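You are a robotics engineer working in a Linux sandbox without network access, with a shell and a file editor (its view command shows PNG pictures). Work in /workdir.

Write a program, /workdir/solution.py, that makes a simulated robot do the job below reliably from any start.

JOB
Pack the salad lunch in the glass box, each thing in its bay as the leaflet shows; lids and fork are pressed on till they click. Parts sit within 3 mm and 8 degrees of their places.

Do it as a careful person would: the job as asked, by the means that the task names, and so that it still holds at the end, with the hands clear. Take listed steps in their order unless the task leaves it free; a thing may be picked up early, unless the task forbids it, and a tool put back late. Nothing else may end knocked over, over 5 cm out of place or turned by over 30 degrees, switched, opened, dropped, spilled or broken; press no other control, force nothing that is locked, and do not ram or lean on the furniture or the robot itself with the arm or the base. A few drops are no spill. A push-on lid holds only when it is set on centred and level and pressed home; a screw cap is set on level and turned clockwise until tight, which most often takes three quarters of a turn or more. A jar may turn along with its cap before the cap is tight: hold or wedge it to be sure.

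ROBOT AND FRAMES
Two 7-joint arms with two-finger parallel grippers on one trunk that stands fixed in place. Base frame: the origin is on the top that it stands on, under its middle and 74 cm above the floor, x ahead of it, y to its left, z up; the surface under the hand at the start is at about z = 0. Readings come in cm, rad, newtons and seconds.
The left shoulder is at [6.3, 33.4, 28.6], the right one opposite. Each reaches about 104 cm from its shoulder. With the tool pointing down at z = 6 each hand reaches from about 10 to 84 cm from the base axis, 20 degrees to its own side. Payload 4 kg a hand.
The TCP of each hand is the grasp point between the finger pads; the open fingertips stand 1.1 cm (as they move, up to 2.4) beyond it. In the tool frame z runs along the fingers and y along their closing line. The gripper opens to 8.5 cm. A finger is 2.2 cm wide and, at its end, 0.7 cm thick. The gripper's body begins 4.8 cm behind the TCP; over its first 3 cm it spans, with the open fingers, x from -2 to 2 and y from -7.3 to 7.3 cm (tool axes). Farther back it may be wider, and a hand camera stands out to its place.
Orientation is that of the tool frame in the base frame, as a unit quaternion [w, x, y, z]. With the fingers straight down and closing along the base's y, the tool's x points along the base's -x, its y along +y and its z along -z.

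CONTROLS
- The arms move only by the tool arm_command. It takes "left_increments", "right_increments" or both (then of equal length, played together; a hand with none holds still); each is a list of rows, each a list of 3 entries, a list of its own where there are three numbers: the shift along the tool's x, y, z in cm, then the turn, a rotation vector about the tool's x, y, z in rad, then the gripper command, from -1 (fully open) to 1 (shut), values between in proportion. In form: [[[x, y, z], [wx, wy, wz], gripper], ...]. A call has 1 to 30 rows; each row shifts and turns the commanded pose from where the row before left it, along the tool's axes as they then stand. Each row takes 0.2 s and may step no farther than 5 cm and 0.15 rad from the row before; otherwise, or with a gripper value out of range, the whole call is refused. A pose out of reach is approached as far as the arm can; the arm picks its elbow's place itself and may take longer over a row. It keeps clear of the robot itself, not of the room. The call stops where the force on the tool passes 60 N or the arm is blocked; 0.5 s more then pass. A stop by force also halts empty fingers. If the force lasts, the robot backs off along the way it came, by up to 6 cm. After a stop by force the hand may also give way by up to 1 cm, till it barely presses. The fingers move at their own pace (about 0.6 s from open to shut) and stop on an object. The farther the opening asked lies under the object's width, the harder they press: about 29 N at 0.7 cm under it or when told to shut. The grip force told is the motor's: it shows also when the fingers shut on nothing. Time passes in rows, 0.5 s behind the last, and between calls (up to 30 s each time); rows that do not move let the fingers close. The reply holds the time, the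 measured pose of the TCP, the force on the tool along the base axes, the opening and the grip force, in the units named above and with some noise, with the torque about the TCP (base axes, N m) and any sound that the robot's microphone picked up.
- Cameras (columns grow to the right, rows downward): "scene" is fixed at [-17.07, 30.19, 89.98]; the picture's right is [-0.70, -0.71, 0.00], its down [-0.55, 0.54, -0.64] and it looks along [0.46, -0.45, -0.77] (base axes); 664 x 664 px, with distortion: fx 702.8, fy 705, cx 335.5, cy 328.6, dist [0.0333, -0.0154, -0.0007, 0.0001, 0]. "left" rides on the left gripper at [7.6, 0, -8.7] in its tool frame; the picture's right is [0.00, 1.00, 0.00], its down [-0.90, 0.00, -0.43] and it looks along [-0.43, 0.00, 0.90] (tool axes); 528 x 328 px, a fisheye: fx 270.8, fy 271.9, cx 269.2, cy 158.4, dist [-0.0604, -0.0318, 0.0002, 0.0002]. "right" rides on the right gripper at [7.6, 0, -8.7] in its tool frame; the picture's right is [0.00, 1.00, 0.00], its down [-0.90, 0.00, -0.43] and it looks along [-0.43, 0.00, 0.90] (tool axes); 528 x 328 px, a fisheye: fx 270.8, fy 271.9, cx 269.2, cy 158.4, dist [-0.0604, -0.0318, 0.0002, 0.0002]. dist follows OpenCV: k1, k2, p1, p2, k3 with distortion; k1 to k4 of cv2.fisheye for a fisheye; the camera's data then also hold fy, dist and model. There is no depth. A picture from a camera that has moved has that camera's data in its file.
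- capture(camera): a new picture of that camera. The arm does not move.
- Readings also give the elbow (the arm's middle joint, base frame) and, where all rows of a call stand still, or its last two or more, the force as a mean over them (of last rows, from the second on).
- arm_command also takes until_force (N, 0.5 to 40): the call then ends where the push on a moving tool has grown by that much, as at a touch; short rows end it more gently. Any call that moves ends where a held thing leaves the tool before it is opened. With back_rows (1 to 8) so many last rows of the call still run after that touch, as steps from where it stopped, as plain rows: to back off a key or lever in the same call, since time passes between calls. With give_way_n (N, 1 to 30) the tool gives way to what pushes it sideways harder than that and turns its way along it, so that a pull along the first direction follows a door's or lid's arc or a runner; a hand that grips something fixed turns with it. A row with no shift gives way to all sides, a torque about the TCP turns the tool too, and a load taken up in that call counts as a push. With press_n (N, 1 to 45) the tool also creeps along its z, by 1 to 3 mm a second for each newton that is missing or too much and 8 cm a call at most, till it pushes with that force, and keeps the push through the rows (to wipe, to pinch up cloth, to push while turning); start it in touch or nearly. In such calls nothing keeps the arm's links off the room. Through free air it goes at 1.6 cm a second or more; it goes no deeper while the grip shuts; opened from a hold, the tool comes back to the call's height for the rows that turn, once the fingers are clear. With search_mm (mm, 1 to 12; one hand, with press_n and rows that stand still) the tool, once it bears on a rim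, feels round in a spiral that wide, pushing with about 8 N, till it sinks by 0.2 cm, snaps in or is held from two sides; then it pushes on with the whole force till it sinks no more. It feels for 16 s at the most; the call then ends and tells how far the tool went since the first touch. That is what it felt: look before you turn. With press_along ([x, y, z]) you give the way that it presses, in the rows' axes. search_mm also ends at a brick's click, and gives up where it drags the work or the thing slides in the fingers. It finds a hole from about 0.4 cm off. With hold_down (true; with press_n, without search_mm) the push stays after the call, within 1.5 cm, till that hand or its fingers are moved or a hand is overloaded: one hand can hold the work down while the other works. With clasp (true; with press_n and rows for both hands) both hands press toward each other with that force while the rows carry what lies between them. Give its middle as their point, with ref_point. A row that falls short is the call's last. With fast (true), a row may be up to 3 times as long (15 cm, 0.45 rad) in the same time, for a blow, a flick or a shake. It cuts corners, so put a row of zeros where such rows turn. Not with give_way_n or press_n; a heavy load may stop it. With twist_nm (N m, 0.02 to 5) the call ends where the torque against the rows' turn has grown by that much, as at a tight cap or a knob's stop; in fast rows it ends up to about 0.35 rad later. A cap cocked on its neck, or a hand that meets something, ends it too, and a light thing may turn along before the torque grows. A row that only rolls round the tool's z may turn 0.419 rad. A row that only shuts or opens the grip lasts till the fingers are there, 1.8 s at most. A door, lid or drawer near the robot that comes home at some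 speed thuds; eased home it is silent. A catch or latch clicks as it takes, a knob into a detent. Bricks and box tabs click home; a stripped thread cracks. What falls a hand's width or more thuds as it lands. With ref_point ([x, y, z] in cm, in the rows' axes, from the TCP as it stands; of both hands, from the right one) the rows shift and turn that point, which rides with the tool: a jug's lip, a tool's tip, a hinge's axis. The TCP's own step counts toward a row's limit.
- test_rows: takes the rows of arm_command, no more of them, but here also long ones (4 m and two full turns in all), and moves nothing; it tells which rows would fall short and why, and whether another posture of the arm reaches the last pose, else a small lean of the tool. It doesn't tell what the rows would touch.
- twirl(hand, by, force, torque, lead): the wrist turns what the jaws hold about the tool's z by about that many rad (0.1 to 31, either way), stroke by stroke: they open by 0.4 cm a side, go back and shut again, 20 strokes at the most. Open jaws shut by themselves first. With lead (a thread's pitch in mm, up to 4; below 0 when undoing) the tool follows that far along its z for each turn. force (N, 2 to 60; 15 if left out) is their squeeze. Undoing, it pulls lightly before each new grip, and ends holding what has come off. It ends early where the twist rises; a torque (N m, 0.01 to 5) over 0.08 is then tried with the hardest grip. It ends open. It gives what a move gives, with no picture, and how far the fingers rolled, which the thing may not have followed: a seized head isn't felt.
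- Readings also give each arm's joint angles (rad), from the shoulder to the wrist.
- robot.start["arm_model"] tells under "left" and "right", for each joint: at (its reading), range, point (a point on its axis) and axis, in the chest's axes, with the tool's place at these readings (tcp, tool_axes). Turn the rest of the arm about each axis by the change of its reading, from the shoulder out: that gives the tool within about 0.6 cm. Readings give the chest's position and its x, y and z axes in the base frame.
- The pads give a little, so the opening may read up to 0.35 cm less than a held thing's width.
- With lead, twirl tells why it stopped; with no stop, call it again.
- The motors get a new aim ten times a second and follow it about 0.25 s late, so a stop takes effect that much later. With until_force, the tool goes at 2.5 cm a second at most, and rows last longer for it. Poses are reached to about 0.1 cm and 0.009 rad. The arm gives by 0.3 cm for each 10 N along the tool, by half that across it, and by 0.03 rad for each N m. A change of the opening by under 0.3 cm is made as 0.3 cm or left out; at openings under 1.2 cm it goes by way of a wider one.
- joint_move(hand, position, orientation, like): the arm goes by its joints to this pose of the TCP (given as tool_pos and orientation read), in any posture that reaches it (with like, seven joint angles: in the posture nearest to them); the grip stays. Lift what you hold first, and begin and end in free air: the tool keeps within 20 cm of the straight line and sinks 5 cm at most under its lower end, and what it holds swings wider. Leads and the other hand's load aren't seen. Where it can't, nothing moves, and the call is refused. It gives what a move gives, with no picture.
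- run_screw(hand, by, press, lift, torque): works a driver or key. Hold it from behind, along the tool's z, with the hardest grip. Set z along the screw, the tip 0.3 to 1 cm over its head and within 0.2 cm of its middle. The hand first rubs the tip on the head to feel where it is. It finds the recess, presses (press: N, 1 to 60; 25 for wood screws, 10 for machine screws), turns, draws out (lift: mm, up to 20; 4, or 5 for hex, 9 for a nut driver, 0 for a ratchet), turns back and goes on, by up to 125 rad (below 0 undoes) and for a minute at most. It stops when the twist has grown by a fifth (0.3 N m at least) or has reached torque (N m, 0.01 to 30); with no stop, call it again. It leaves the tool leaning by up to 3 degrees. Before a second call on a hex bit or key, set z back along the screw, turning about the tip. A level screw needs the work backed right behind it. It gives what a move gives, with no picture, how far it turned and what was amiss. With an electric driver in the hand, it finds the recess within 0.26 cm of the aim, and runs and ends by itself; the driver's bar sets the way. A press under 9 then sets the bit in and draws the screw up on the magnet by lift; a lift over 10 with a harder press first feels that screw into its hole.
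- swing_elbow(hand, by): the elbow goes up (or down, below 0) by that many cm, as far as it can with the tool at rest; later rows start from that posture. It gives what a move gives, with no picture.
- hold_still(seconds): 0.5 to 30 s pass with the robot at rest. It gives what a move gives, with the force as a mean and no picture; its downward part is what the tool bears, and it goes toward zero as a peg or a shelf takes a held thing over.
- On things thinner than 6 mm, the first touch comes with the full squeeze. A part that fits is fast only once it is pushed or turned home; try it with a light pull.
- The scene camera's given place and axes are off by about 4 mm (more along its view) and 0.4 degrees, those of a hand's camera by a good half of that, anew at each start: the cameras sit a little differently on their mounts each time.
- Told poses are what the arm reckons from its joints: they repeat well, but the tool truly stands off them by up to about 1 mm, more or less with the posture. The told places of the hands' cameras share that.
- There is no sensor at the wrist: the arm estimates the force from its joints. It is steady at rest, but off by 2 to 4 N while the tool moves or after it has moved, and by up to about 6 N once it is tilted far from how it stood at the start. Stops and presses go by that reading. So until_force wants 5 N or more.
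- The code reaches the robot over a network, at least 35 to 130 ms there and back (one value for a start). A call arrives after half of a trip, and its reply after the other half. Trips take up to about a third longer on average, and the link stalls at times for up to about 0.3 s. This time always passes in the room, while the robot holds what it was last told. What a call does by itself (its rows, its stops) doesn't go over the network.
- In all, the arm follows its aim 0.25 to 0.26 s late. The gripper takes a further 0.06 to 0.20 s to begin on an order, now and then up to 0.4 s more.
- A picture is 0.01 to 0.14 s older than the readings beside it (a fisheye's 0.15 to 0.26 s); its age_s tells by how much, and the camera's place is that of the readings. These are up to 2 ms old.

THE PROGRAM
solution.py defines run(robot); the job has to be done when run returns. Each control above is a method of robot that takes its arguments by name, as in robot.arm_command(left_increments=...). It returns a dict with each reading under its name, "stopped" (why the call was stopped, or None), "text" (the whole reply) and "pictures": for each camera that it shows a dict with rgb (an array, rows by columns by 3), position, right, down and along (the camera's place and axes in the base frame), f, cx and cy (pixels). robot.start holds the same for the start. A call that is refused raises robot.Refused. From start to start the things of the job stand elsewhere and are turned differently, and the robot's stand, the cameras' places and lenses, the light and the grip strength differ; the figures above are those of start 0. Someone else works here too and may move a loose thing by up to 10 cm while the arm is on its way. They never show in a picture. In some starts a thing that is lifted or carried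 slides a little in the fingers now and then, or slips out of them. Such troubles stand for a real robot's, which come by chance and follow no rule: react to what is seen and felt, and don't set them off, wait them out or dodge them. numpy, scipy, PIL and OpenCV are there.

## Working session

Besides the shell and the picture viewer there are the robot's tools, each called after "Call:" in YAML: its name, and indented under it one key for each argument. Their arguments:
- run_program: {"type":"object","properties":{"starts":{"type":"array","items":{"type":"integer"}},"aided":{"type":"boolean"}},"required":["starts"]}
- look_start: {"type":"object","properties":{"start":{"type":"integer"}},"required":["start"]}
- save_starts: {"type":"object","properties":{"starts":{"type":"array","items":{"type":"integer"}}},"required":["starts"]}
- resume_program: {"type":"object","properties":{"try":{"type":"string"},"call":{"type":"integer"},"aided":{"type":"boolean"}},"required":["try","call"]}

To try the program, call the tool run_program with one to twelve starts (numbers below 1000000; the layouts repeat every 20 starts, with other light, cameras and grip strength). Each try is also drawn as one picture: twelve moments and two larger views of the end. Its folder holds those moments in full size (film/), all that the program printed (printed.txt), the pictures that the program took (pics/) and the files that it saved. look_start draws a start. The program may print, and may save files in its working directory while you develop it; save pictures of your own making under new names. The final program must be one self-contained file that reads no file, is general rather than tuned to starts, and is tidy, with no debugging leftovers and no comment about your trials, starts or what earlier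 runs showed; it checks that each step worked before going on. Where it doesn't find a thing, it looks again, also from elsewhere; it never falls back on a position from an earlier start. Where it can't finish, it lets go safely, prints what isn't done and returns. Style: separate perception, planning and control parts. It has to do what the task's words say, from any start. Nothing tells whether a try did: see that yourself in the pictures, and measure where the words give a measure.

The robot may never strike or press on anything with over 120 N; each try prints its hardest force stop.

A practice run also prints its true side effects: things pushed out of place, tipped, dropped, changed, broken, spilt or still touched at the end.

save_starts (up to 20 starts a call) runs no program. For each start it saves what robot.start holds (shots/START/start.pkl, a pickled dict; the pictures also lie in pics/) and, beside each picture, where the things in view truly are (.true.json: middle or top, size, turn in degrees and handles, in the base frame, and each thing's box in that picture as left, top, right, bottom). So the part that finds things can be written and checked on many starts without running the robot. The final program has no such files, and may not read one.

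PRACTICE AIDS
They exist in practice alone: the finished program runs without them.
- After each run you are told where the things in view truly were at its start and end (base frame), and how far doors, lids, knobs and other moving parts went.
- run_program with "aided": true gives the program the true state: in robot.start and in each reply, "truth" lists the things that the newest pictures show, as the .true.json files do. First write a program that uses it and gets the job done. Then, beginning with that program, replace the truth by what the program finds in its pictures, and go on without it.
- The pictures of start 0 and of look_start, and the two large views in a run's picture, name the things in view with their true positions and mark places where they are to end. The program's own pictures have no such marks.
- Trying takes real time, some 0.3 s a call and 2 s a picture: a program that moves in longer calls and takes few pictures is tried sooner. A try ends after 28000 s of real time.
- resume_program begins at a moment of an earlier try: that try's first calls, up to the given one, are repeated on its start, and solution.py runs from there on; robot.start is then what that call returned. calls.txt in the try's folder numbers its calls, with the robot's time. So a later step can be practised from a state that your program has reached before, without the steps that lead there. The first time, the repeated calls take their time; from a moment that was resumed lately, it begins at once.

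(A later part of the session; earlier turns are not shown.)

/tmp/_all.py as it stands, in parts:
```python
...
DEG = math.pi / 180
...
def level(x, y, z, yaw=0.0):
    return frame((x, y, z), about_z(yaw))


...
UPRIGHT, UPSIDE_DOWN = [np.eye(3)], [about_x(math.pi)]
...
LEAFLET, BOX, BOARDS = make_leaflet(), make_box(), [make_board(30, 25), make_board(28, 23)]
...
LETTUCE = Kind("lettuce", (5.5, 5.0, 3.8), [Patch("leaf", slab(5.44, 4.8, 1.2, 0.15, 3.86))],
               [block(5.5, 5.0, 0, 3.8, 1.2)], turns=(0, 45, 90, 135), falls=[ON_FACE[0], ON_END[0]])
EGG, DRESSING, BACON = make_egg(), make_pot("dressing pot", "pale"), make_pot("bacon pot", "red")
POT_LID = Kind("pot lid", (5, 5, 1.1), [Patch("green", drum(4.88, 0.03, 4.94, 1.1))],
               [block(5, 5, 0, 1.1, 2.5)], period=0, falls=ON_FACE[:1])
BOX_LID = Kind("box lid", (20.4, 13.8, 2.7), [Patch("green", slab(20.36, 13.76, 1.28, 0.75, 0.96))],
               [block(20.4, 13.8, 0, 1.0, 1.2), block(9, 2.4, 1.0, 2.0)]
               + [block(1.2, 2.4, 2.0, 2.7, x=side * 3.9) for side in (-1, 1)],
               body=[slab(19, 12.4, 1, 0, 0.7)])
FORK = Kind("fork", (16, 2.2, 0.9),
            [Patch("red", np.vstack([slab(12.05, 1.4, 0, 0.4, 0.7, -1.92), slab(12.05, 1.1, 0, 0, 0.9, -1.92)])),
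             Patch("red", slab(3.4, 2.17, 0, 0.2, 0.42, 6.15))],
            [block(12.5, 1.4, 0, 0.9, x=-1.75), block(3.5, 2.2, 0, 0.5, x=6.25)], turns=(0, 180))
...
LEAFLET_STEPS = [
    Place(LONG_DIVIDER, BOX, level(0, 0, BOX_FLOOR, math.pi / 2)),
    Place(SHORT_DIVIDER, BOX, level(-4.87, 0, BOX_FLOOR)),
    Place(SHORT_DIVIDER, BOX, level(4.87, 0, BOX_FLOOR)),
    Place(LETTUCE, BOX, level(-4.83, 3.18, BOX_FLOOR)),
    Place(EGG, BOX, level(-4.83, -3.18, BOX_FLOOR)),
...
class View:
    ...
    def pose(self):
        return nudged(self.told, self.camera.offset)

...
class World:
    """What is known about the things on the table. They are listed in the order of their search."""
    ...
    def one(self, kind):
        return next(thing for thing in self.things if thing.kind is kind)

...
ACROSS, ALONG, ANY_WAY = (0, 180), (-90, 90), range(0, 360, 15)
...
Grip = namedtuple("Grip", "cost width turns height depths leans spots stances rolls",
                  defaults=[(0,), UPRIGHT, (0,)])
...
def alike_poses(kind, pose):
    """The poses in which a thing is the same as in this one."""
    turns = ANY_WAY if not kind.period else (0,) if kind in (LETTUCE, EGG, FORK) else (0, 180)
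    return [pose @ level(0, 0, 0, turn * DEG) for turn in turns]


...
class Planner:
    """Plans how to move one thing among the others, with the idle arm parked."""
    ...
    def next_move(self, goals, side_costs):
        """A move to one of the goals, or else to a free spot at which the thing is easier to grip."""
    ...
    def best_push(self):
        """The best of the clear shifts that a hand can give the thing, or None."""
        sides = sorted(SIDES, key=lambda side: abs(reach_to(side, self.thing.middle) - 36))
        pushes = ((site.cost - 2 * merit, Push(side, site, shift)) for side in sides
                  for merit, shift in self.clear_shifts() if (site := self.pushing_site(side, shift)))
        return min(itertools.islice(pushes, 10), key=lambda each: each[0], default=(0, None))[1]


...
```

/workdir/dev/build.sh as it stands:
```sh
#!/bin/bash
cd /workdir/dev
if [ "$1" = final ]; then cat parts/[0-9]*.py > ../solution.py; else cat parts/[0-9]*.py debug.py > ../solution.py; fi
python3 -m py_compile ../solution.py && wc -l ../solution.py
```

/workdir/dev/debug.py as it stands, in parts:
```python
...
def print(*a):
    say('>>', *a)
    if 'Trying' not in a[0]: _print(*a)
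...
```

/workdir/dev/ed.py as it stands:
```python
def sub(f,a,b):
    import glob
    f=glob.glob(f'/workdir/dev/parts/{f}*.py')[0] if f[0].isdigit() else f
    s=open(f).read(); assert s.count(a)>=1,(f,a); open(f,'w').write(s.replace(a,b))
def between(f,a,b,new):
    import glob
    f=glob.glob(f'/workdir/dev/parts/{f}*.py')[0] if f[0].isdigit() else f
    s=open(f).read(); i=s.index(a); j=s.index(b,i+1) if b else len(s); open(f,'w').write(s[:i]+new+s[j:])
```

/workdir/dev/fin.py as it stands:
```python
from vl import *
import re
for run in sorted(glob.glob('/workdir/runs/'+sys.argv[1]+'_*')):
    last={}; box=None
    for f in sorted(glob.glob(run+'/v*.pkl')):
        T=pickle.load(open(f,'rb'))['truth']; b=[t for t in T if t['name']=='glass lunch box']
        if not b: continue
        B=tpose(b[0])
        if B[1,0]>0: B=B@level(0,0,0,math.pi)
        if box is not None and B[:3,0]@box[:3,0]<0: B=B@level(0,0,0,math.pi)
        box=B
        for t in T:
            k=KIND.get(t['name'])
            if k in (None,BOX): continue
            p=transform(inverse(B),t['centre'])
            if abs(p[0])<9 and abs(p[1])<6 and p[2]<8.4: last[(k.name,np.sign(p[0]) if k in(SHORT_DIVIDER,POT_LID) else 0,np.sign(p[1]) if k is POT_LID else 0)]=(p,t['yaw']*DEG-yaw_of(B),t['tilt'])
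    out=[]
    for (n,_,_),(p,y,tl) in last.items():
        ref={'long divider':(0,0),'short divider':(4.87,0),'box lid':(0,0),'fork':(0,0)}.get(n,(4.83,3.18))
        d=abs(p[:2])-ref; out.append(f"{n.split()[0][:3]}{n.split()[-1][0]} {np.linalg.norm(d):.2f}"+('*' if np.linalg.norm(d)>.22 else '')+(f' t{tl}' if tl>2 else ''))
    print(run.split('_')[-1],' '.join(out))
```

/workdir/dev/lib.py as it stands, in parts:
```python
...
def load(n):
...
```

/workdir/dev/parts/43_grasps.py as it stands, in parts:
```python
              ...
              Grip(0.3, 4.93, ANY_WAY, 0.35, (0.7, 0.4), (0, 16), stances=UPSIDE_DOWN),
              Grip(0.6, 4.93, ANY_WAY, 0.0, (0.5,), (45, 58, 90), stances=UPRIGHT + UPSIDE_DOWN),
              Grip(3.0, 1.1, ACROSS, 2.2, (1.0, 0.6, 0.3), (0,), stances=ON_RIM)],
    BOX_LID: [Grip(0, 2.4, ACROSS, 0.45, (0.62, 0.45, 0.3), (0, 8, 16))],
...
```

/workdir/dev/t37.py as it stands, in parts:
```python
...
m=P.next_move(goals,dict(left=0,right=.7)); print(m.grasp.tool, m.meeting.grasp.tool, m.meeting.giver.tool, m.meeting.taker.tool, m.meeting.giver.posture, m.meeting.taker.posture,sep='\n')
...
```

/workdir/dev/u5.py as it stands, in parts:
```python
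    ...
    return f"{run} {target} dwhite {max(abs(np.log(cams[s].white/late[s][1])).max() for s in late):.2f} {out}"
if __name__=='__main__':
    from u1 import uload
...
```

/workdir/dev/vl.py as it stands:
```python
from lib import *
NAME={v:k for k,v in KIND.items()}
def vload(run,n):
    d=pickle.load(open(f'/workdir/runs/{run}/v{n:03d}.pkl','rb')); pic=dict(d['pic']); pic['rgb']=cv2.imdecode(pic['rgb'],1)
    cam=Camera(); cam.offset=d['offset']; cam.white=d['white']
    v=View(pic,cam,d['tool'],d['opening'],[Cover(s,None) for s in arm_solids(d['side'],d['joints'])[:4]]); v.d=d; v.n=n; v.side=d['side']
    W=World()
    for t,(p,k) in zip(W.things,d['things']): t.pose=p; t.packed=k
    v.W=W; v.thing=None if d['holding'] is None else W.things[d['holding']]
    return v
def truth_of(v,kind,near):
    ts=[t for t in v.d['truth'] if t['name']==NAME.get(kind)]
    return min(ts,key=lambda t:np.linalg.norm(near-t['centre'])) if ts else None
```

```bash
cd /workdir/dev; ls -t | head -50; cat r.sh; sed -n 1,60p lib.py; grep -l "COLUMNS\|next_move" *.py; nproc
```

```text
u8.py
u7.py
u6.py
u5.py
u4.py
u3.py
u2.py
u1.py
openbox.py
fin2.py
t38.py
t37.py
t36.py
t35.py
t34.py
up.py
sh2.py
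debug.py
bj3.py
bj2.py
bj.py
inject.py
fin3.py
unused.py
t33.py
t31.py
t32.py
t30.py
t29.py
t28.py
t27.py
t26.py
t25.py
t24.py
parts
t22.py
t23.py
lib.py
fin.py
last.py
inj.sh
t21.py
t20.py
dr.py
x2.py
r.sh
jb.py
t18.py
lying.py
x1.py
#!/bin/bash
cd /workdir/dev; PYTHONPATH=/workdir/dev:$PYTHONPATH OMP_NUM_THREADS=1 python3 "$@"
import glob, pickle, sys, os, time
_src=''.join(open(f).read() for f in sorted(glob.glob('/workdir/dev/parts/[0-9]*.py')))
open('/tmp/_all.py','w').write(_src)
exec(compile(_src,'/tmp/_all.py','exec'))
np.set_printoptions(precision=3,suppress=True,linewidth=200)
def load(n):
    d=pickle.load(open(f'/workdir/dev/data/{n}.pkl','rb')); cams={s:Camera() for s in SIDES}; vs=[]
    for e in d['log']:
        v=View(e['pic'],cams[e['side']],e['tool'],e['opening']); v.label=e['label']; v.side=e['side']; vs.append(v)
        ps=postures(v.side,v.tool)
        if ps and v.label=='survey': v.covers=[Cover(q,None) for q in arm_solids(v.side,ps[0].joints)[:4]]
    T={}
    for t in d['truth']: T.setdefault(t['name'],[]).append(t)
    return vs,cams,T
def tpose(t):
    c=t['centre']; return level(c[0],c[1],c[2]-t['size'][2]/2,t['yaw']*DEG)
def ortho(v,pose,xr,yr,res,img=None):
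    xs=np.arange(xr[0],xr[1],1/res); ys=np.arange(yr[1],yr[0],-1/res)
    P=transform(pose,np.stack(np.broadcast_arrays(xs[None,:],ys[:,None],0.),-1)); uv=v.project(P).astype(np.float32)
    return cv2.remap(v.rgb if img is None else img,uv[...,0],uv[...,1],cv2.INTER_CUBIC)
def mont(ims,cols,f='/tmp/m.png',labels=None):
    ims=[np.ascontiguousarray(np.clip(i if i.ndim==3 else np.dstack([i]*3),0,255).astype(np.uint8)) for i in ims]
    h=max(i.shape[0] for i in ims)+2;w=max(i.shape[1] for i in ims)+2
    M=np.zeros((h*((len(ims)+cols-1)//cols),w*cols,3),np.uint8)
    for k,i in enumerate(ims):
        if labels: cv2.putText(i,str(labels[k]),(3,12),0,.42,(255,0,255),1)
        M[k//cols*h:k//cols*h+i.shape[0],k%cols*w:k%cols*w+i.shape[1]]=i
    cv2.imwrite(f,M[:,:,::-1])
def crop(v,p,r,size,img=None):
    uv=v.project(np.array(p,float)); s=size/(2*r)
    return cv2.warpAffine(v.rgb if img is None else img,np.array([[s,0,size/2-s*uv[0]],[0,s,size/2-s*uv[1]]]),(size,size),flags=cv2.INTER_CUBIC)
KIND={'glass lunch box':BOX,'long divider':LONG_DIVIDER,'short divider':SHORT_DIVIDER,'lettuce chunk':LETTUCE,'boiled egg half':EGG,'dressing pot':DRESSING,'bacon pot':BACON,'pot lid':POT_LID,'lunch box lid':BOX_LID,'travel fork':FORK}
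def ready(n,cal=True,keep=None):
    vs,cams,T=load(n); T['_box']={}
    for s in SIDES:
        cams[s].balance([v for v in vs if v.side==s and v.label=='survey'])
        if cal: T['_box'][s]=calibrate(cams[s],tpose(T['glass lunch box'][0]),[v for v in vs if v.side==s and v.label=='box'],[])
    for v in vs: v.layers={}
    if keep: vs=[v for v in vs if v.label in keep]
    return vs,cams,T
def tcovers(T,me):
    return [Cover(s.placed(tpose(t)),KIND[k].patches[0].material) for k in KIND if k!='glass lunch box' for t in T[k] if t is not me for s in KIND[k].solids]
def draw(v,kind,pose,r=None,size=240,covers=[],gain=1):
    mid=transform(pose,kind.middle); uv=v.project(mid)
    if r is None: r=1.25*abs(v.project(transform(pose,kind.hull))-uv).max()
    im=np.clip(crop(v,mid,r,size)*float(gain),0,255).astype(np.uint8); s=size/(2*r)
    for p in kind.patches_at(pose):
        e=find_edges(p,pose,v,covers,2)
        if e is None: continue
        for q,o,w in zip(v.project(e.points),e.offsets,e.strengths):
            x,y=((q-uv)*s+size/2).round().astype(int); g=w*math.exp(-(o/1.1)**2)
            cv2.circle(im,(x,y),1,(0,0,255) if g>.5 else (255,0,0),-1)
    return im
collect.py
debug.py
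t10.py
t12.py
t2.py
t21.py
t23.py
t26.py
t31.py
t37.py
t38.py
x2.py
2
```

```bash
cd /workdir/dev; cat parts/60_hand.py; sed -n 1,169p parts/10_geometry.py; cat debug.py
```

```text
# =============================================================================================
# Control
# =============================================================================================

TOUCH = 6.0
GENTLE_PINCH, EDGE_PINCH = 0.27, 0.55


class Trouble(Exception):
    """A step did not go as planned; the hand stands still and may try something else."""


class NoWay(Trouble):
    """An arm cannot get to where it was to go."""


class DeadEnd(Exception):
    """A step has failed so often that the job cannot be finished."""


class Hand:
    """One arm with its gripper and camera. It keeps track of the pose that it was last told."""

    def __init__(self, robot, side):
        self.robot, self.side, self.clicks, self.balks = robot, side, 0, 0
        self.read(robot.start)
        self.aim, self.grip = self.pose, -1.0
        self.camera, self.trail = Camera(), deque(maxlen=16)
        self.thing = self.held = self.width = self.least_squeeze = None

    def read(self, reply):
        w, x, y, z = reply[f"{self.side}_orientation"]
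        self.pose = frame(reply[f"{self.side}_tool_pos"], Rotation.from_quat([x, y, z, w]).as_matrix())
        self.joints = np.array(reply[f"{self.side}_joint angles"])
        self.opening = reply[f"{self.side}_opening"]
        self.squeeze = reply[f"{self.side}_gripper_force"]
        self.clicks += any(line.startswith("heard") and ("snap" in line or "click" in line)
                           for line in reply["text"].splitlines())
        return reply

    def call(self, control, **arguments):
        try:
            return self.read(control(**arguments))
        except self.robot.Refused as refusal:
            raise NoWay(f"a move was refused: {refusal}") from refusal

    def points(self):
        """Points on the fingers and on what they hold, in the tool frame."""
        load = [] if self.thing is None else [solid.placed(self.held).corners() for solid in self.thing.kind.solids]
        return np.vstack([finger_points(self.opening)[::3], *load])

    def bulk(self):
        """The arm, its fingers and their load, as obstacles for the other arm."""
        load = [] if self.thing is None else [solid.placed(self.pose @ self.held) for solid in self.thing.kind.solids]
        return arm_solids(self.side, self.joints) + [block(3, self.opening + 3, -5, 2.3).placed(self.pose)] + load

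    def look(self):
        """A picture from the hand's camera, once the arm has come to rest."""
        self.call(self.robot.hold_still, seconds=0.5)
        picture = self.robot.capture(camera=self.side)["pictures"][self.side]
        arm = [Cover(solid, None) for solid in arm_solids(self.side, self.joints)[:4]]
        return View(picture, self.camera, self.pose, self.opening, arm)

    def play(self, rows, **options):
        return self.call(self.robot.arm_command, **{f"{self.side}_increments": rows}, **options)

    def still_rows(self, count):
        return [[[0, 0, 0], [0, 0, 0], self.grip]] * count

    def jump(self, stop, halvings=3):
        """Go to a stop by the joints; in smaller parts if the robot finds no way in one."""
        x, y, z, w = Rotation.from_matrix(stop.tool[:3, :3]).as_quat()
        try:
            reply = self.call(self.robot.joint_move, hand=self.side, position=stop.tool[:3, 3].tolist(),
                              orientation=[w, x, y, z], like=stop.posture.joints.tolist())
        except NoWay:
            if not halvings:
                raise
            self.jump(Stop(*posture_at(self.side, (self.joints + stop.posture.joints) / 2)), halvings - 1)
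            self.jump(stop, halvings - 1)
            return
        self.aim = self.pose if reply["stopped"] else stop.tool
        self.trail.append(self.joints)
        if reply["stopped"]:
            raise Trouble(f"the arm stopped: {reply['stopped']}")

    def slide(self, target, step=2.0, until_force=None):
        """Go straight to a pose. Returns False if a touch ended the move before."""
        shift, turn = target[:3, 3] - self.aim[:3, 3], difference(self.aim, target)[3:]
        count = max(math.ceil(np.linalg.norm(shift) / step), math.ceil(np.linalg.norm(turn) / 0.12), 1)
        count = min(count, 30)
        rows = [[(shift @ self.aim[:3, :3] @ rotation(turn * row / count) / count).tolist(),
                 (turn / count).tolist(), self.grip] for row in range(count)]
        reply = self.play(rows, **({"until_force": until_force} if until_force else {}))
        short, astray = "out of reach" in reply["text"], math.dist(self.pose[:3, 3], target[:3, 3]) > 0.5
        self.aim = self.pose if short or astray or reply["stopped"] else target
        if short:
            raise Trouble("the arm fell short of its aim")
        if reply["stopped"] and not (until_force and "as much as was asked" in reply["text"]):
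            raise Trouble(f"the arm stopped: {reply['stopped']}")
        return not reply["stopped"]

    def feel(self, target, step, slack=0.25):
        """Go toward a pose till something is in the way. Returns whether it came within the slack.

        An early touch may be no more than the friction in the arm, so it is tried a second time.
        """
        return any(self.slide(target, step, TOUCH) or math.dist(self.pose[:3, 3], target[:3, 3]) < slack
                   for _ in range(2))

    def set_opening(self, width):
        self.grip = float(np.clip(1 - 2 * width / FULLY_OPEN, -1, 1))
        if self.play(self.still_rows(2))["stopped"]:
            self.aim = self.pose

    def touch_down(self):
        """Feel for the surface just under the fingertips."""
        self.slide(shifted(self.aim, -0.7 * UP), 0.1, TOUCH)

    def close_on(self, thing, grasp):
        """Shut the fingers on a thing, as hard as it bears. Returns whether they hold it."""
        soft, edgewise = thing.kind in SOFT, thing.kind in DIVIDERS and grasp.width > 2
        self.width, self.least_squeeze = grasp.width, 1.0 if soft else 5.0
        self.set_opening(self.width - GENTLE_PINCH if soft else self.width - EDGE_PINCH if edgewise else 0)
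        if soft and self.squeeze < 2.5 and self.opening > self.width - 0.4:
            self.set_opening(self.width - GENTLE_PINCH - 0.15)
        if self.holds():
            self.thing, self.held = thing, centred(thing.kind, inverse(self.pose) @ thing.pose, inverse(grasp.tool))
        return self.holds()

    def holds(self):
        return self.squeeze > self.least_squeeze and abs(self.opening - self.width) < min(0.5, 0.6 * self.width)

    def press_down(self, forces, travel):
        """Press harder and harder till something clicks, but sink no farther than the travel."""
        clicks, start = self.clicks, self.pose[2, 3]
        for force in forces:
            self.play(self.still_rows(3), press_n=force, press_along=(-UP @ self.pose[:3, :3]).tolist())
            self.aim = self.pose
            if self.clicks > clicks or start - self.pose[2, 3] > travel:
                break
"""Pack the salad lunch: dividers, food, pots, pot lids, box lid and fork, as the leaflet shows.

Lengths are in cm, angles in rad, forces in N. A pose is a 4 x 4 matrix. The frame of a thing has
its origin under its middle, x along its length and z up.
"""
import contextlib
import functools
import itertools
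import math
from collections import deque, namedtuple

import cv2
import numpy as np
from scipy.sparse.csgraph import dijkstra
from scipy.spatial.distance import cdist
from scipy.spatial.transform import Rotation

# =============================================================================================
# Geometry
# =============================================================================================

UP = np.array([0.0, 0.0, 1.0])
DEG = math.pi / 180


def unit(v):
    return v / (np.linalg.norm(v, axis=-1, keepdims=True) + 1e-12)


def rotation(vector):
    return cv2.Rodrigues(np.asarray(vector, float))[0]


def rotation_vector(matrix):
    return Rotation.from_matrix(matrix).as_rotvec()


def about_x(angle):
    c, s = math.cos(angle), math.sin(angle)
    return np.array([[1, 0, 0], [0, c, -s], [0, s, c]])


def about_y(angle):
    c, s = math.cos(angle), math.sin(angle)
    return np.array([[c, 0, s], [0, 1, 0], [-s, 0, c]])


def about_z(angle):
    c, s = math.cos(angle), math.sin(angle)
    return np.array([[c, -s, 0], [s, c, 0], [0, 0, 1]])


def frame(place=(0, 0, 0), axes=None):
    pose = np.eye(4)
    pose[:3, 3] = place
    if axes is not None:
        pose[:3, :3] = axes
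    return pose


def level(x, y, z, yaw=0.0):
    return frame((x, y, z), about_z(yaw))


def inverse(pose):
    return frame(-pose[:3, :3].T @ pose[:3, 3], pose[:3, :3].T)


def transform(pose, points):
    return np.asarray(points, float) @ pose[:3, :3].T + pose[:3, 3]


def shifted(pose, shift):
    return frame(pose[:3, 3] + shift, pose[:3, :3])


def nudged(pose, step):
    """The pose moved by a shift and a rotation vector, both in its own axes."""
    return pose @ frame(step[:3], rotation(step[3:]))


def difference(start, end):
    """The step that nudges start to end."""
    relative = inverse(start) @ end
    return np.r_[relative[:3, 3], rotation_vector(relative[:3, :3])]


def yaw_of(pose):
    return math.atan2(pose[1, 0], pose[0, 0])


def tilt_of(pose):
    return math.acos(np.clip(pose[2, 2], -1, 1))


def ramp(value, low, high):
    return np.clip((value - low) / (high - low), 0, 1)


def wrapped(angle, period=2 * math.pi):
    return (angle + period / 2) % period - period / 2


def tool_axes(yaw, lean=0.0):
    """Fingers down; the camera looks toward yaw, and lean tips the fingers that way too."""
    return about_z(yaw) @ about_y(math.pi - lean)


def rounded_outline(length, width, radius, z, centre=0.0, steps=6):
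    """The corners of a rounded rectangle, anticlockwise."""
    points = []
    for quarter, (sx, sy) in enumerate(((1, 1), (-1, 1), (-1, -1), (1, -1))):
        for angle in (quarter + np.linspace(0, 1, steps if radius else 1)) * math.pi / 2:
            points.append((centre + sx * (length / 2 - radius) + radius * math.cos(angle),
                           sy * (width / 2 - radius) + radius * math.sin(angle), z))
    return np.array(points)


def oval_outline(length, width, z, centre=0.0, steps=48):
    """Points round an ellipse, anticlockwise."""
    angles = np.arange(steps) * 2 * math.pi / steps
    return np.c_[centre + length / 2 * np.cos(angles), width / 2 * np.sin(angles), np.full(steps, z)]


class Solid:
    """A block with rounded upright edges, given by its middle and its size."""

    def __init__(self, pose, size, radius=0.0):
        self.pose, self.size, self.radius = pose, np.asarray(size, float), radius

    def placed(self, pose):
        return Solid(pose @ self.pose, self.size, self.radius)

    def distance(self, points):
        beyond = abs((points - self.pose[:3, 3]) @ self.pose[:3, :3]) - self.size / 2
        x, y, z = beyond[..., 0] + self.radius, beyond[..., 1] + self.radius, beyond[..., 2]
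        side = (np.hypot(np.maximum(x, 0), np.maximum(y, 0)) + np.minimum(np.maximum(x, y), 0)
                - self.radius)
        return np.hypot(np.maximum(side, 0), np.maximum(z, 0)) + np.minimum(np.maximum(side, z), 0)

    def hides(self, eye, points, behind=False):
        """Which points it covers as seen from the eye; with behind, also those that it backs."""
        start, ray = (eye - self.pose[:3, 3]) @ self.pose[:3, :3], (points - eye) @ self.pose[:3, :3]
        ray = np.where(abs(ray) < 1e-9, 1e-9, ray)
        middle, half = -start / ray, (self.size / 2 + 0.15) / abs(ray)
        enters, leaves = (middle - half).max(-1), (middle + half).min(-1)
        return (enters < leaves) & (leaves > 0) & (behind | (enters < 0.985))

    def corners(self):
        rings = [rounded_outline(*self.size[:2], self.radius, side * self.size[2] / 2, steps=3)
                 for side in (-1, 1)]
        points = np.vstack(rings + [(ring + np.roll(ring, 1, 0)) / 2 for ring in rings])
        return transform(self.pose, points)


def block(length, width, bottom, top, radius=0.0, x=0.0, y=0.0):
    return Solid(frame((x, y, (bottom + top) / 2)), (length, width, top - bottom), radius)


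def nearby(solids, point, radius):
    return [solid for solid in solids if solid.distance(point) < radius]


def gap(points, radii, solids):
    """The least distance between balls and solids."""
    if not len(solids):
        return math.inf
    return min(float((solid.distance(points) - radii).min()) for solid in solids)



# ---- development hooks (never part of the final program) ----
import pickle, time, traceback, sys, zlib
np.set_printoptions(precision=2, suppress=True, linewidth=200)
DBG = dict(truth=[], n=0, job=None, t=0.0)
TNAME = {BOX: 'glass lunch box', LONG_DIVIDER: 'long divider', SHORT_DIVIDER: 'short divider', LETTUCE: 'lettuce chunk', EGG: 'boiled egg half',
         DRESSING: 'dressing pot', BACON: 'bacon pot', POT_LID: 'pot lid', BOX_LID: 'lunch box lid', FORK: 'travel fork'}
LOG = open('log.txt', 'w'); _print = print
def say(*a): _print(f"#{DBG['calls']}", *a, flush=True, file=LOG)
def print(*a):
    say('>>', *a)
    if 'Trying' not in a[0]: _print(*a)
def vs_truth(kind, pose):
    ts = [t for t in DBG['truth'] if t['name'] == TNAME.get(kind)]
    if not ts or pose is None: return ''
    mid = transform(pose, kind.middle); t = min(ts, key=lambda t: np.linalg.norm(mid - t['centre']))
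    dy = wrapped(yaw_of(pose) - t['yaw'] * DEG, 2 * math.pi if kind in (FORK, EGG, LETTUCE) else math.pi) / DEG * (kind.period > 0)
    return f"err {mid - t['centre']} y{dy:.0f} t{tilt_of(pose) / DEG:.0f}/{t['tilt']}"
class Spy:
    def __init__(s, robot): s.r = robot; s.start = robot.start; s.Refused = robot.Refused; DBG['calls'] = 0
    def __getattr__(s, name):
        def f(**kw):
            DBG['calls'] += 1
            rep = getattr(s.r, name)(**kw)
            DBG['t'] = rep.get('time', DBG['t'])
            if name == 'capture': DBG['truth'] = rep.get('truth') or []; DBG['pic'] = rep['pictures'][kw['camera']]
            for l in rep['text'].split('\n'):
                if l.startswith('heard') or (l.startswith('stopped') and 'as much as was asked' not in l) or 'out of reach' in l: say('  !', name, l[:130])
            return rep
        return f
def hook(owner, name, after):
    old = owner[name] if isinstance(owner, dict) else getattr(owner, name)
    def new(*a, **k):
        t0 = time.process_time(); r = old(*a, **k); DBG['dt'] = time.process_time() - t0
        after(r, *a, **k); return r
    if isinstance(owner, dict): owner[name] = new
    else: setattr(owner, name, new)
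def _look(view, hand):
    DBG['n'] += 1; view.n = DBG['n']; w = DBG['job'].world
    pic = dict(DBG['pic']); pic['rgb'] = cv2.imencode('.png', pic['rgb'])[1]
    pickle.dump(dict(pic=pic, side=hand.side, tool=view.tool, opening=view.opening, joints=hand.joints, truth=DBG['truth'], offset=hand.camera.offset, white=hand.camera.white,
                     things=[(t.pose, t.packed) for t in w.things], held=hand.held if hand.thing else None, holding=w.things.index(hand.thing) if hand.thing else None,
                     caller=[f.name for f in traceback.extract_stack()[-5:-2]]), open(f"v{view.n:03d}.pkl", 'wb'))
hook(Hand, 'look', _look)
ids = lambda views: [v.n for v in views]
hook(World, 'search', lambda r, w, t, views, *a: (not r or DBG.get('ready') or (DBG['truth'] and 0)) and say('search', t.kind.name, r, ids(views)[-3:], t.middle if r else '', vs_truth(t.kind, t.pose)))
hook(Job, 'get_ready', lambda r, j: (DBG.update(ready=1), say('ready', [h.camera.offset.round(3) for h in j.hands.values()])))
hook(globals(), 'settle', lambda r, *a: DBG.update(score=(round(r.score, 2), r.count)))
hook(globals(), 'refit', lambda r, *a, **k: DBG.update(fit=(round(r.score, 2), r.count), fitpose=r.pose))
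hook(World, 'measure', lambda r, w, t, views: say('measure', t.kind.name, r, ids(views), DBG['score'], t.middle, vs_truth(t.kind, t.pose)))
def _follow(r, w, t, views):
    if not r or (t.kind in (BOX, BOX_LID) and len(views) == 1 and DBG['job'].active.thing): say('  follow', t.kind.name, r, ids(views), DBG['fit'], vs_truth(t.kind, t.pose))
hook(World, 'follow', _follow)
def _move(m, p, goals, costs):
    if m is None: say('plan', p.kind.name, None, f"{DBG['dt']:.1f}s")
    elif max(costs.values()) > .3: say('plan', p.kind.name, m.side, 'HANDOVER' * bool(m.meeting), f'w{m.grasp.width:.1f}', 'final' if any(m.goal is g for g in goals) else f'stage {m.goal[:3,3]} t{tilt_of(m.goal)/DEG:.0f}', f"cost {m.grasp.cost:.1f}+{m.pick.cost:.1f}+{m.drop.cost:.1f} lean {math.acos(-m.pick.tool[2,2])/DEG:.0f}/{math.acos(min(1,-m.drop.tool[2,2]))/DEG:.0f} open {m.pick.opening:.1f}/{m.drop.opening:.1f} {DBG['dt']:.1f}s")
hook(Planner, 'next_move', _move)
hook(Hand, 'close_on', lambda r, h, w, g: 0 and 1 or say('  grip', r, h.opening, h.squeeze, 'last look', DBG['n'], DBG['fit'], vs_truth(DBG['thing'].kind, DBG['thing'].pose)))
hook(Hand, 'slide', lambda r, h, t, *a: r or say('    touch', h.pose[:3, 3] - t[:3, 3], f'z {h.pose[2,3]:.2f}'))
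hook(Hand, 'press_down', lambda r, h, f, t: say('  press', r, h.pose[:3, 3]))
_pick = Job.pick
def pick(job, hand, thing, move):
    DBG['thing'] = thing; return _pick(job, hand, thing, move)
Job.pick = pick
_let = Job.let_go
def let_go(job, hand, opening):
    t = hand.thing; say('  let go', 'off', transform(hand.pose @ hand.held, t.kind.middle) - t.middle, hand.opening, hand.squeeze); return _let(job, hand, opening)
Job.let_go = let_go
_lower = Job.lower
def lower(job, hand, goal, site, final):
    held = hand.held; r = _lower(job, hand, goal, site, final)
    if not r: say('  lower blocked at', (hand.pose @ held)[:3, 3] - goal[:3, 3])
    return r
Job.lower = lower
def run(robot):
    job = DBG['job'] = Job(Spy(robot))
    try: job.run()
    except Exception: traceback.print_exc(file=sys.stdout); traceback.print_exc(file=LOG)
    say('pictures', DBG['n'], 'cpu', round(time.process_time()))
hook(Planner, 'best_push', lambda r, p: say('PUSH', r and (r.side, r.shift, r.site.tool[:3, 3], r.site.tool[:3, 2]), f"{DBG['dt']:.1f}s"))
hook(Job, 'drag', lambda r, j, t: say('DRAG', t.kind.name, r))
```

```bash
cd /workdir/dev; cat t37.py; echo ------; cat t38.py | head -50; echo -----; python3 - <<'EOF'
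import json,glob,cv2,numpy as np
fs=sorted(glob.glob('/workdir/runs/056_start209/pics/*.png'))
print(len(fs),[f.split('/')[-1] for f in fs[-8:]])
ims=[cv2.imread(f) for f in fs[-4:]]
cv2.imwrite('/tmp/m.png',np.vstack([np.hstack(ims[:2]),np.hstack(ims[2:])]))
EOF
```

```text
from vl import *
v=vload('042_start97',31); W=v.W
t=[t for t in W.things if t.kind is SHORT_DIVIDER and not t.packed][0]
v17=vload('042_start97',17)
W.rails=[DIVIDER_RAIL.placed(x.pose) for x in v17.W.known() if x.kind in DIVIDERS]
print([r.pose[:3,3] for r in W.rails], t.pose)
goals=alike_poses(t.kind,W.box.pose@LEAFLET_STEPS[2].pose); P=Planner(W,t)
for side in SIDES:
    np_=[g for g in grasps(t.kind) if P.site(side,t.pose,g,True)]; nd=[g for g in grasps(t.kind) if P.best_drop(side,g,goals)[0]]
    f=lambda g:(round(g.tool[0,3],1),round(g.tool[2,3],1),round(math.degrees(math.atan2(g.tool[0,2],-g.tool[2,2]))),int(g.tool[1,1]))
    print(side,'picks',len(np_),[f(g) for g in np_][:40]); print(side,'drops',len(nd),[f(g) for g in nd][:40])
m=P.next_move(goals,dict(left=0,right=.7)); print(m.grasp.tool, m.meeting.grasp.tool, m.meeting.giver.tool, m.meeting.taker.tool, m.meeting.giver.posture, m.meeting.taker.posture,sep='\n')
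a,b=swept_hand(m.grasp.width),swept_hand(m.meeting.grasp.width)
d=cdist(transform(m.grasp.tool,a[:,:3]),transform(m.meeting.grasp.tool,b[:,:3]))-a[:,3:]*1.2-b[:,3]*1.2; i,j=np.unravel_index(d.argmin(),d.shape); print(d.min(),a[i],b[j])
------
from vl import *
import re
# replay every logged hand-over plan with the present planner
n=0
for f in sorted(glob.glob('/workdir/runs/0[34]*/log.txt')):
    run=f.split('/')[-2]; last=None; k=0
    if not os.path.exists(f'/workdir/runs/{run}/v017.pkl'): continue
    L=open(f).read().split('\n')
    for i,l in enumerate(L):
        m=re.match(r'#\d+ plan (\w+ \w+|lettuce|egg|fork) (left|right) HANDOVER',l)
        if not m or k>=1: continue
        g=[re.search(r'last look (\d+)',x) for x in L[i+1:i+4]]; g=[x for x in g if x]
        if not g: continue
        v=vload(run,int(g[0][1])); W=v.W; k+=1
        ts=[t for t in W.things if t.kind.name==m[1] and not t.packed and t.pose is not None]
        t=min(ts,key=lambda t:math.dist(t.middle,v.tool[:3,3]))
        W.rails=[DIVIDER_RAIL.placed(level(*x.middle[:2],BOARD_TOP,yaw_of(x.pose))) for x in vload(run,17).W.known() if x.kind in DIVIDERS]
        done=sum(x.packed for x in W.things); place=[p for p in LEAFLET_STEPS[done:]+LEAFLET_STEPS if p.kind is t.kind][0]
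        goals=alike_poses(t.kind,W.one(place.holder).pose@place.pose)
        mv=Planner(W,t).next_move(goals,dict(left=0,right=0))
        print(run,m[1],None if mv is None else ('HANDOVER' if mv.meeting else 'direct' if any(mv.goal is g for g in goals) else 'stage'),flush=True)
-----
112 ['528_right.png', '531_right.png', '536_right.png', '539_right.png', '543_right.png', '546_right.png', '550_right.png', '553_right.png']
```

View /tmp/m.png

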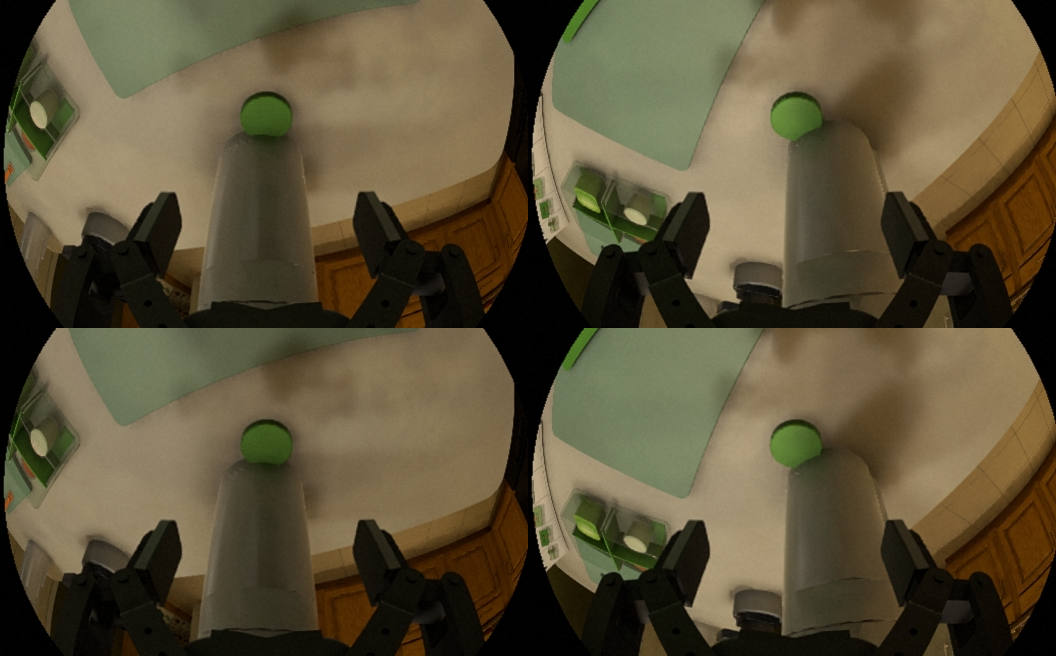

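```bash
cd /workdir/dev; cat > c1.py <<'EOF'
from lib import *
def world209():
    W=World()
    def put(kind,x,y,z,yaw,packed=False):
        t=[t for t in W.things if t.kind is kind and t.pose is None][0]; t.pose=level(x,y,z,yaw*DEG); t.packed=packed; return t
    put(LEAFLET,59.4,-2.1,0,-91); put(BOX,29.4,-8.2,0,-171); put(BOARDS[0],31.9,18,0,-92); put(BOARDS[1],31.9,-38,0,-90)
    put(BOX_LID,39.9,-46.4,1.2,-125); put(FORK,23.8,23.5,1.2,-90)
    return W,put
def case(kind,x,y,yaw):
    W,put=world209()
    k=[i for i,p in enumerate(LEAFLET_STEPS) if p.kind is kind][0]
    me=W.one(kind); me.pose=None
    for p in LEAFLET_STEPS[:k]:
        t=[t for t in W.things if t.kind is p.kind and not t.packed][0]; t.pose=W.one(p.holder).pose@p.pose; t.packed=True
    me.pose=level(x,y,0,yaw*DEG); p=LEAFLET_STEPS[k]
    goals=alike_poses(kind,W.one(p.holder).pose@p.pose)
    return W,me,goals
def verdict(kind,x,y,yaw=0):
    W,me,goals=case(kind,x,y,yaw); P=Planner(W,me)
    m=P.next_move(goals,dict(left=0,right=0))
    if m: return m.side[0].upper() if any(m.goal is g for g in goals) else m.side[0]
    return 'p' if P.best_push() else '-'
if __name__=='__main__':
    kind={'lid':POT_LID,'pot':BACON,'egg':EGG,'let':LETTUCE,'fork':FORK,'boxlid':BOX_LID}[sys.argv[1]]
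    sg=-1 if kind in (POT_LID,BACON,BOX_LID) else 1
    for r in eval(sys.argv[2]):
        t0=time.time()
        print(r,''.join(verdict(kind,6+r*math.cos(a*DEG),sg*33+r*math.sin(a*DEG)) for a in eval(sys.argv[3])),round(time.time()-t0),flush=True)
EOF
(timeout 200 ./r.sh c1.py lid "(6.35,8,11)" "range(-120,121,30)" > /tmp/a.txt &  timeout 200 ./r.sh c1.py pot "(6.1,8,11)" "range(-120,121,30)" > /tmp/b.txt; wait); cat /tmp/a.txt /tmp/b.txt
```

```text
6.35 ----lllll 61
8 rrrrlllll 33
11 rrrLLLLLL 29
6.1 rrrrLLLLL 32
8 rrrLLLLLL 37
11 rrrLLLLLL 35
```

```bash
cd /workdir/dev; python3 - <<'EOF'
import glob,json,math,collections
P=collections.defaultdict(list)
for d in glob.glob('/workdir/shots/*'):
    seen={}
    for f in glob.glob(d+'/pics/*.true.json')+glob.glob(d+'/*.true.json'):
        j=json.load(open(f)); j=j if isinstance(j,list) else j.get('things',j)
        for t in j:
            c=t.get('centre') or t.get('middle'); seen[(t['name'],round(c[0]),round(c[1]))]=c
    for (n,_,_),c in seen.items(): P[n].append(c)
for n,cs in P.items():
    ds=sorted(min(math.dist(c[:2],(6,s*33)) for s in(-1,1)) for c in cs); dm=sorted(math.hypot(*c[:2]) for c in cs)
    print(n,len(cs),'col',[round(ds[int(q*len(ds))],1) for q in (0,.03,.1,.25,.5)],'mast',[round(dm[int(q*len(dm))],1) for q in (0,.03,.1)], 'x',round(min(c[0] for c in cs)),round(max(c[0] for c in cs)),'y',round(min(c[1] for c in cs)),round(max(c[1] for c in cs)))
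EOF
```

```text
glass lunch box 140 col [26.2, 26.2, 31.3, 32.1, 34.1] mast [24.1, 24.1, 25.8] x 23 33 y -10 13
long divider 140 col [23.5, 23.5, 25.9, 28.3, 29.8] mast [44.3, 44.3, 44.9] x 28 37 y 28 49
short divider 280 col [22.3, 22.9, 23.5, 27.9, 28.9] mast [38.3, 38.7, 41.5] x 28 36 y 17 44
lettuce chunk 140 col [22.3, 22.3, 25.7, 33.9, 38.5] mast [35.2, 35.2, 37.4] x 27 45 y 6 35
boiled egg half 140 col [16.9, 16.9, 17.5, 19.7, 23.9] mast [24.2, 24.2, 27.8] x 18 39 y 3 32
dressing pot 140 col [18.2, 18.2, 21.0, 24.1, 30.9] mast [21.2, 21.2, 23.1] x 18 43 y -26 -1
bacon pot 140 col [14.6, 14.6, 16.5, 18.9, 24.0] mast [25.9, 25.9, 25.9] x 18 43 y -34 0
pot lid 280 col [9.6, 9.8, 11.9, 12.5, 16.0] mast [18.3, 22.3, 23.1] x 0 30 y -50 -16
lunch box lid 140 col [25.8, 25.8, 27.6, 31.1, 34.9] mast [39.2, 39.2, 40.9] x 32 44 y -48 -18
travel fork 140 col [13.0, 13.0, 14.0, 17.1, 20.0] mast [33.0, 33.1, 33.8] x 18 26 y 22 48
lunch leaflet 140 col [51.6, 51.6, 53.9, 56.3, 57.8] mast [53.9, 53.9, 54.3] x 53 60 y -12 18
prep board 272 col [20.3, 20.9, 21.5, 25.7, 26.4] mast [35.4, 35.4, 35.4] x 26 34 y -38 39
```

```bash
cd /workdir/dev; cat > /tmp/e.py <<'EOF'
from ed import *
sub('43','''              Grip(0.6, 4.93, ANY_WAY, 0.0, (0.5,), (45, 58, 90), stances=UPRIGHT + UPSIDE_DOWN),
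''','''              Grip(0.6, 4.93, ANY_WAY, 1.0, (0.95,), (38, 44), stances=UPRIGHT + UPSIDE_DOWN),
              Grip(0.6, 4.93, ANY_WAY, 0.0, (0.5,), (45, 58, 90), stances=UPRIGHT + UPSIDE_DOWN),
''')
EOF
python3 - < /tmp/e.py
(timeout 100 ./r.sh c1.py lid "(6.35,5.5)" "range(-120,31,30)" > /tmp/a.txt &  timeout 100 ./r.sh c1.py lid "(4.8,4.0)" "range(-120,31,30)" > /tmp/b.txt; wait); cat /tmp/a.txt /tmp/b.txt; ./build.sh
```

```text
6.35 rrrrll 19
5.5 ----ll 46
4.8 ------ 66
2390 ../solution.py
```

Call:
run_program:
  starts: [209]
  aided: true

```text
start 209: the program ran to its end; ended at 1221 s after 567 calls; force stops 0; side effects: none; picture: runs/057_start209/film.png
truly, at the start (base frame, cm): glass lunch box middle [29.4, -8.2, 3.2], turned -171.0 degrees; long divider middle [34.4, 28.8, 3.6], turned -2.0 degrees; short divider middle [34.2, 23.5, 3.6], turned -2.0 degrees; short divider middle [34.1, 18.2, 3.6], turned -2.0 degrees; lettuce chunk middle [44.8, 13.3, 2.7], turned -84.0 degrees; boiled egg half middle [23.1, 7.2, 2.3], turned 73.0 degrees; dressing pot middle [23.6, -21.6, 2.4], turned 123.0 degrees; bacon pot middle [23.1, -33.5, 2.9], turned -90.0 degrees; pot lid middle [19.0, -42.2, 1.6], turned 82.0 degrees; pot lid middle [23.1, -49.6, 1.8], turned -90.0 degrees; lunch box lid middle [39.9, -46.4, 2.6], turned -125.0 degrees; travel fork middle [23.8, 23.5, 1.7], turned -90.0 degrees; lunch leaflet middle [59.4, -2.1, 13.3], turned -91.0 degrees; prep board middle [31.9, -38.0, 0.6], turned -90.0 degrees
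truly, at the end (base frame, cm): glass lunch box middle [29.4, -8.2, 3.2], turned -171.0 degrees; long divider middle [29.4, -8.3, 3.1], turned -81.0 degrees; lettuce chunk middle [34.7, -10.6, 2.6], turned -171.0 degrees; boiled egg half middle [33.5, -4.4, 1.8], turned -171.0 degrees; dressing pot middle [25.2, -12.3, 2.4], turned -55.0 degrees; bacon pot middle [24.1, -6.1, 2.4], turned -30.0 degrees; pot lid middle [25.2, -12.3, 3.9], turned 149.0 degrees; pot lid middle [24.1, -6.1, 3.9], turned 40.0 degrees; lunch box lid middle [29.4, -8.2, 7.1], turned 9.0 degrees; travel fork middle [29.4, -8.2, 8.2], turned -171.0 degrees; prep board middle [31.9, -38.0, 0.6], turned -90.0 degrees
The lunch is packed.
```

```bash
cd /workdir/dev; grep -n -A34 "measure bacon pot" ../runs/057_start209/log.txt | tail -42 | cut -c1-200; ./r.sh fin.py 057
```

```text
44:#288 measure bacon pot True [57, 58] (0.74, 192) [ 23.19 -33.57   2.9 ] err [ 0.09 -0.07 -0.  ] y0 t0/0
45-#288 plan bacon pot left  w4.3 final cost 0.5+0.5+0.2 lean 0/0 open 6.3/5.0 5.3s
46-#299   grip True 4.28 30.9 last look 59 (0.73, 136) err [-0.04 -0.05 -0.  ] y0 t0/0
47-#305   follow glass box True [60] (0.59, 198) err [-0.02 -0.09 -0.05] y0 t0/0
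48-#308     touch [-0.    0.    0.57] z 4.68
49-#308   let go off [-0.    0.   -0.03] 4.28 30.7
50:#318 measure bacon pot True [61, 62] (0.72, 198) [24.03 -6.    2.4 ] err [-0.07 -0.1  -0.  ] y0 t0/0
51-#327 measure pot lid True [63, 64] (0.85, 99) [ 19.06 -42.29   1.54] err [ 0.06 -0.09 -0.06] y-0 t27/27
52-#333 measure pot lid True [63, 64, 65, 66] (0.88, 199) [ 19.09 -42.29   1.57] err [ 0.09 -0.09 -0.03] y-0 t27/27
53-#333 plan pot lid right  w4.9 stage [ 32.  -28.    1.2] t0 cost 1.5+0.2+0.0 lean 28/32 open 6.9/5.6 3.0s
54-#341   grip True 4.96 30.6 last look 67 (0.74, 65) err [ 0.08 -0.11 -0.03] y-0 t27/27
55-#347   follow glass box True [68] (0.74, 65) err [-0.04 -0.09 -0.05] y0 t0/0
56-#350     touch [ 0.04 -0.03  0.53] z 3.61
57-#350   let go off [ 0.03 -0.03 -0.07] 4.96 30.6
58-#360 measure pot lid True [69, 70] (0.73, 110) [ 32.07 -27.94   1.75] err [ 0.07 -0.04 -0.05] y-0 t0/0
59-#360 plan pot lid right  w4.9 final cost 0.4+0.1+0.8 lean 8/8 open 6.9/5.6 4.4s
60-#368   grip True 4.96 30.7 last look 71 (0.81, 78) err [ 0.1  -0.05 -0.05] y-0 t0/0
61-#374   follow glass box True [72] (0.56, 191) err [ 0.03 -0.06 -0.05] y0 t0/0
62-#377     touch [0.04 0.03 0.77] z 5.90
63-#378     touch [0.05 0.04 0.77] z 5.90
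64-#378   let go off [0.05 0.05 0.17] 4.96 30.5
65-#388 measure pot lid True [73, 74] (0.78, 70) [ 25.33 -12.38   3.85] err [ 0.13 -0.08 -0.15] y-0 t0/0
66-#392     touch [ 0.01 -0.05  0.55] z 6.92
67-#394   ! arm_command heard: snap
68-#394   press None [ 25.37 -12.38   6.76]
69-#403 measure pot lid True [75, 76] (0.66, 51) [ 25.3  -12.33   3.85] err [ 0.1  -0.03 -0.05] y-0 t0/0
70-#410 measure pot lid True [77, 78] (0.73, 110) [ 23.18 -49.72   1.75] err [ 0.08 -0.12 -0.05] y-0 t0/0
71-#410 plan pot lid right  w4.9 final cost 0.4+0.1+0.8 lean 8/8 open 6.9/5.6 2.4s
72-#418   grip True 4.93 30.9 last look 79 (0.8, 78) err [ 0.07 -0.16 -0.05] y-0 t0/0
73-#424   follow glass box True [80] (0.36, 109) err [ 0.04 -0.08 -0.05] y0 t0/0
74-#427     touch [-0.03  0.06  0.74] z 5.87
75-#427   let go off [-0.03  0.05  0.14] 4.93 30.5
76-#437 measure pot lid True [81, 82] (0.73, 42) [24.13 -6.18  3.85] err [ 0.13 -0.08 -0.15] y-0 t0/0
77-#441     touch [0.04 0.02 0.56] z 6.93
78-#443   ! arm_command heard: snap
79-#443   press None [24.21 -6.11  6.74]
80-#452 measure pot lid True [83, 84] (0.7, 55) [24.14 -6.14  3.85] err [ 0.04 -0.04 -0.05] y-0 t0/0
81-#459 measure box lid True [85, 86] (0.91, 191) [ 39.94 -46.53   2.55] err [ 0.04 -0.13 -0.05] y0 t0/0
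82-#459 plan box lid right  w2.4 final cost 0.0+0.0+0.0 lean 0/0 open 4.4/3.1 0.0s
83-#467   grip True 2.41 30.5 last look 87 (0.77, 48) err [ 0.08 -0.14 -0.05] y0 t0/0
84-#473   follow glass box True [88] (0.0, 0) err [ 0.06 -0.08 -0.05] y1 t0/0
start209 lond 0.10 shod 0.06 shod 0.14 letl 0.04 egge 0.20 drep 0.22 bacp 0.29* potl 0.22 potl 0.29* boxl 0.00 forf 0.00
```

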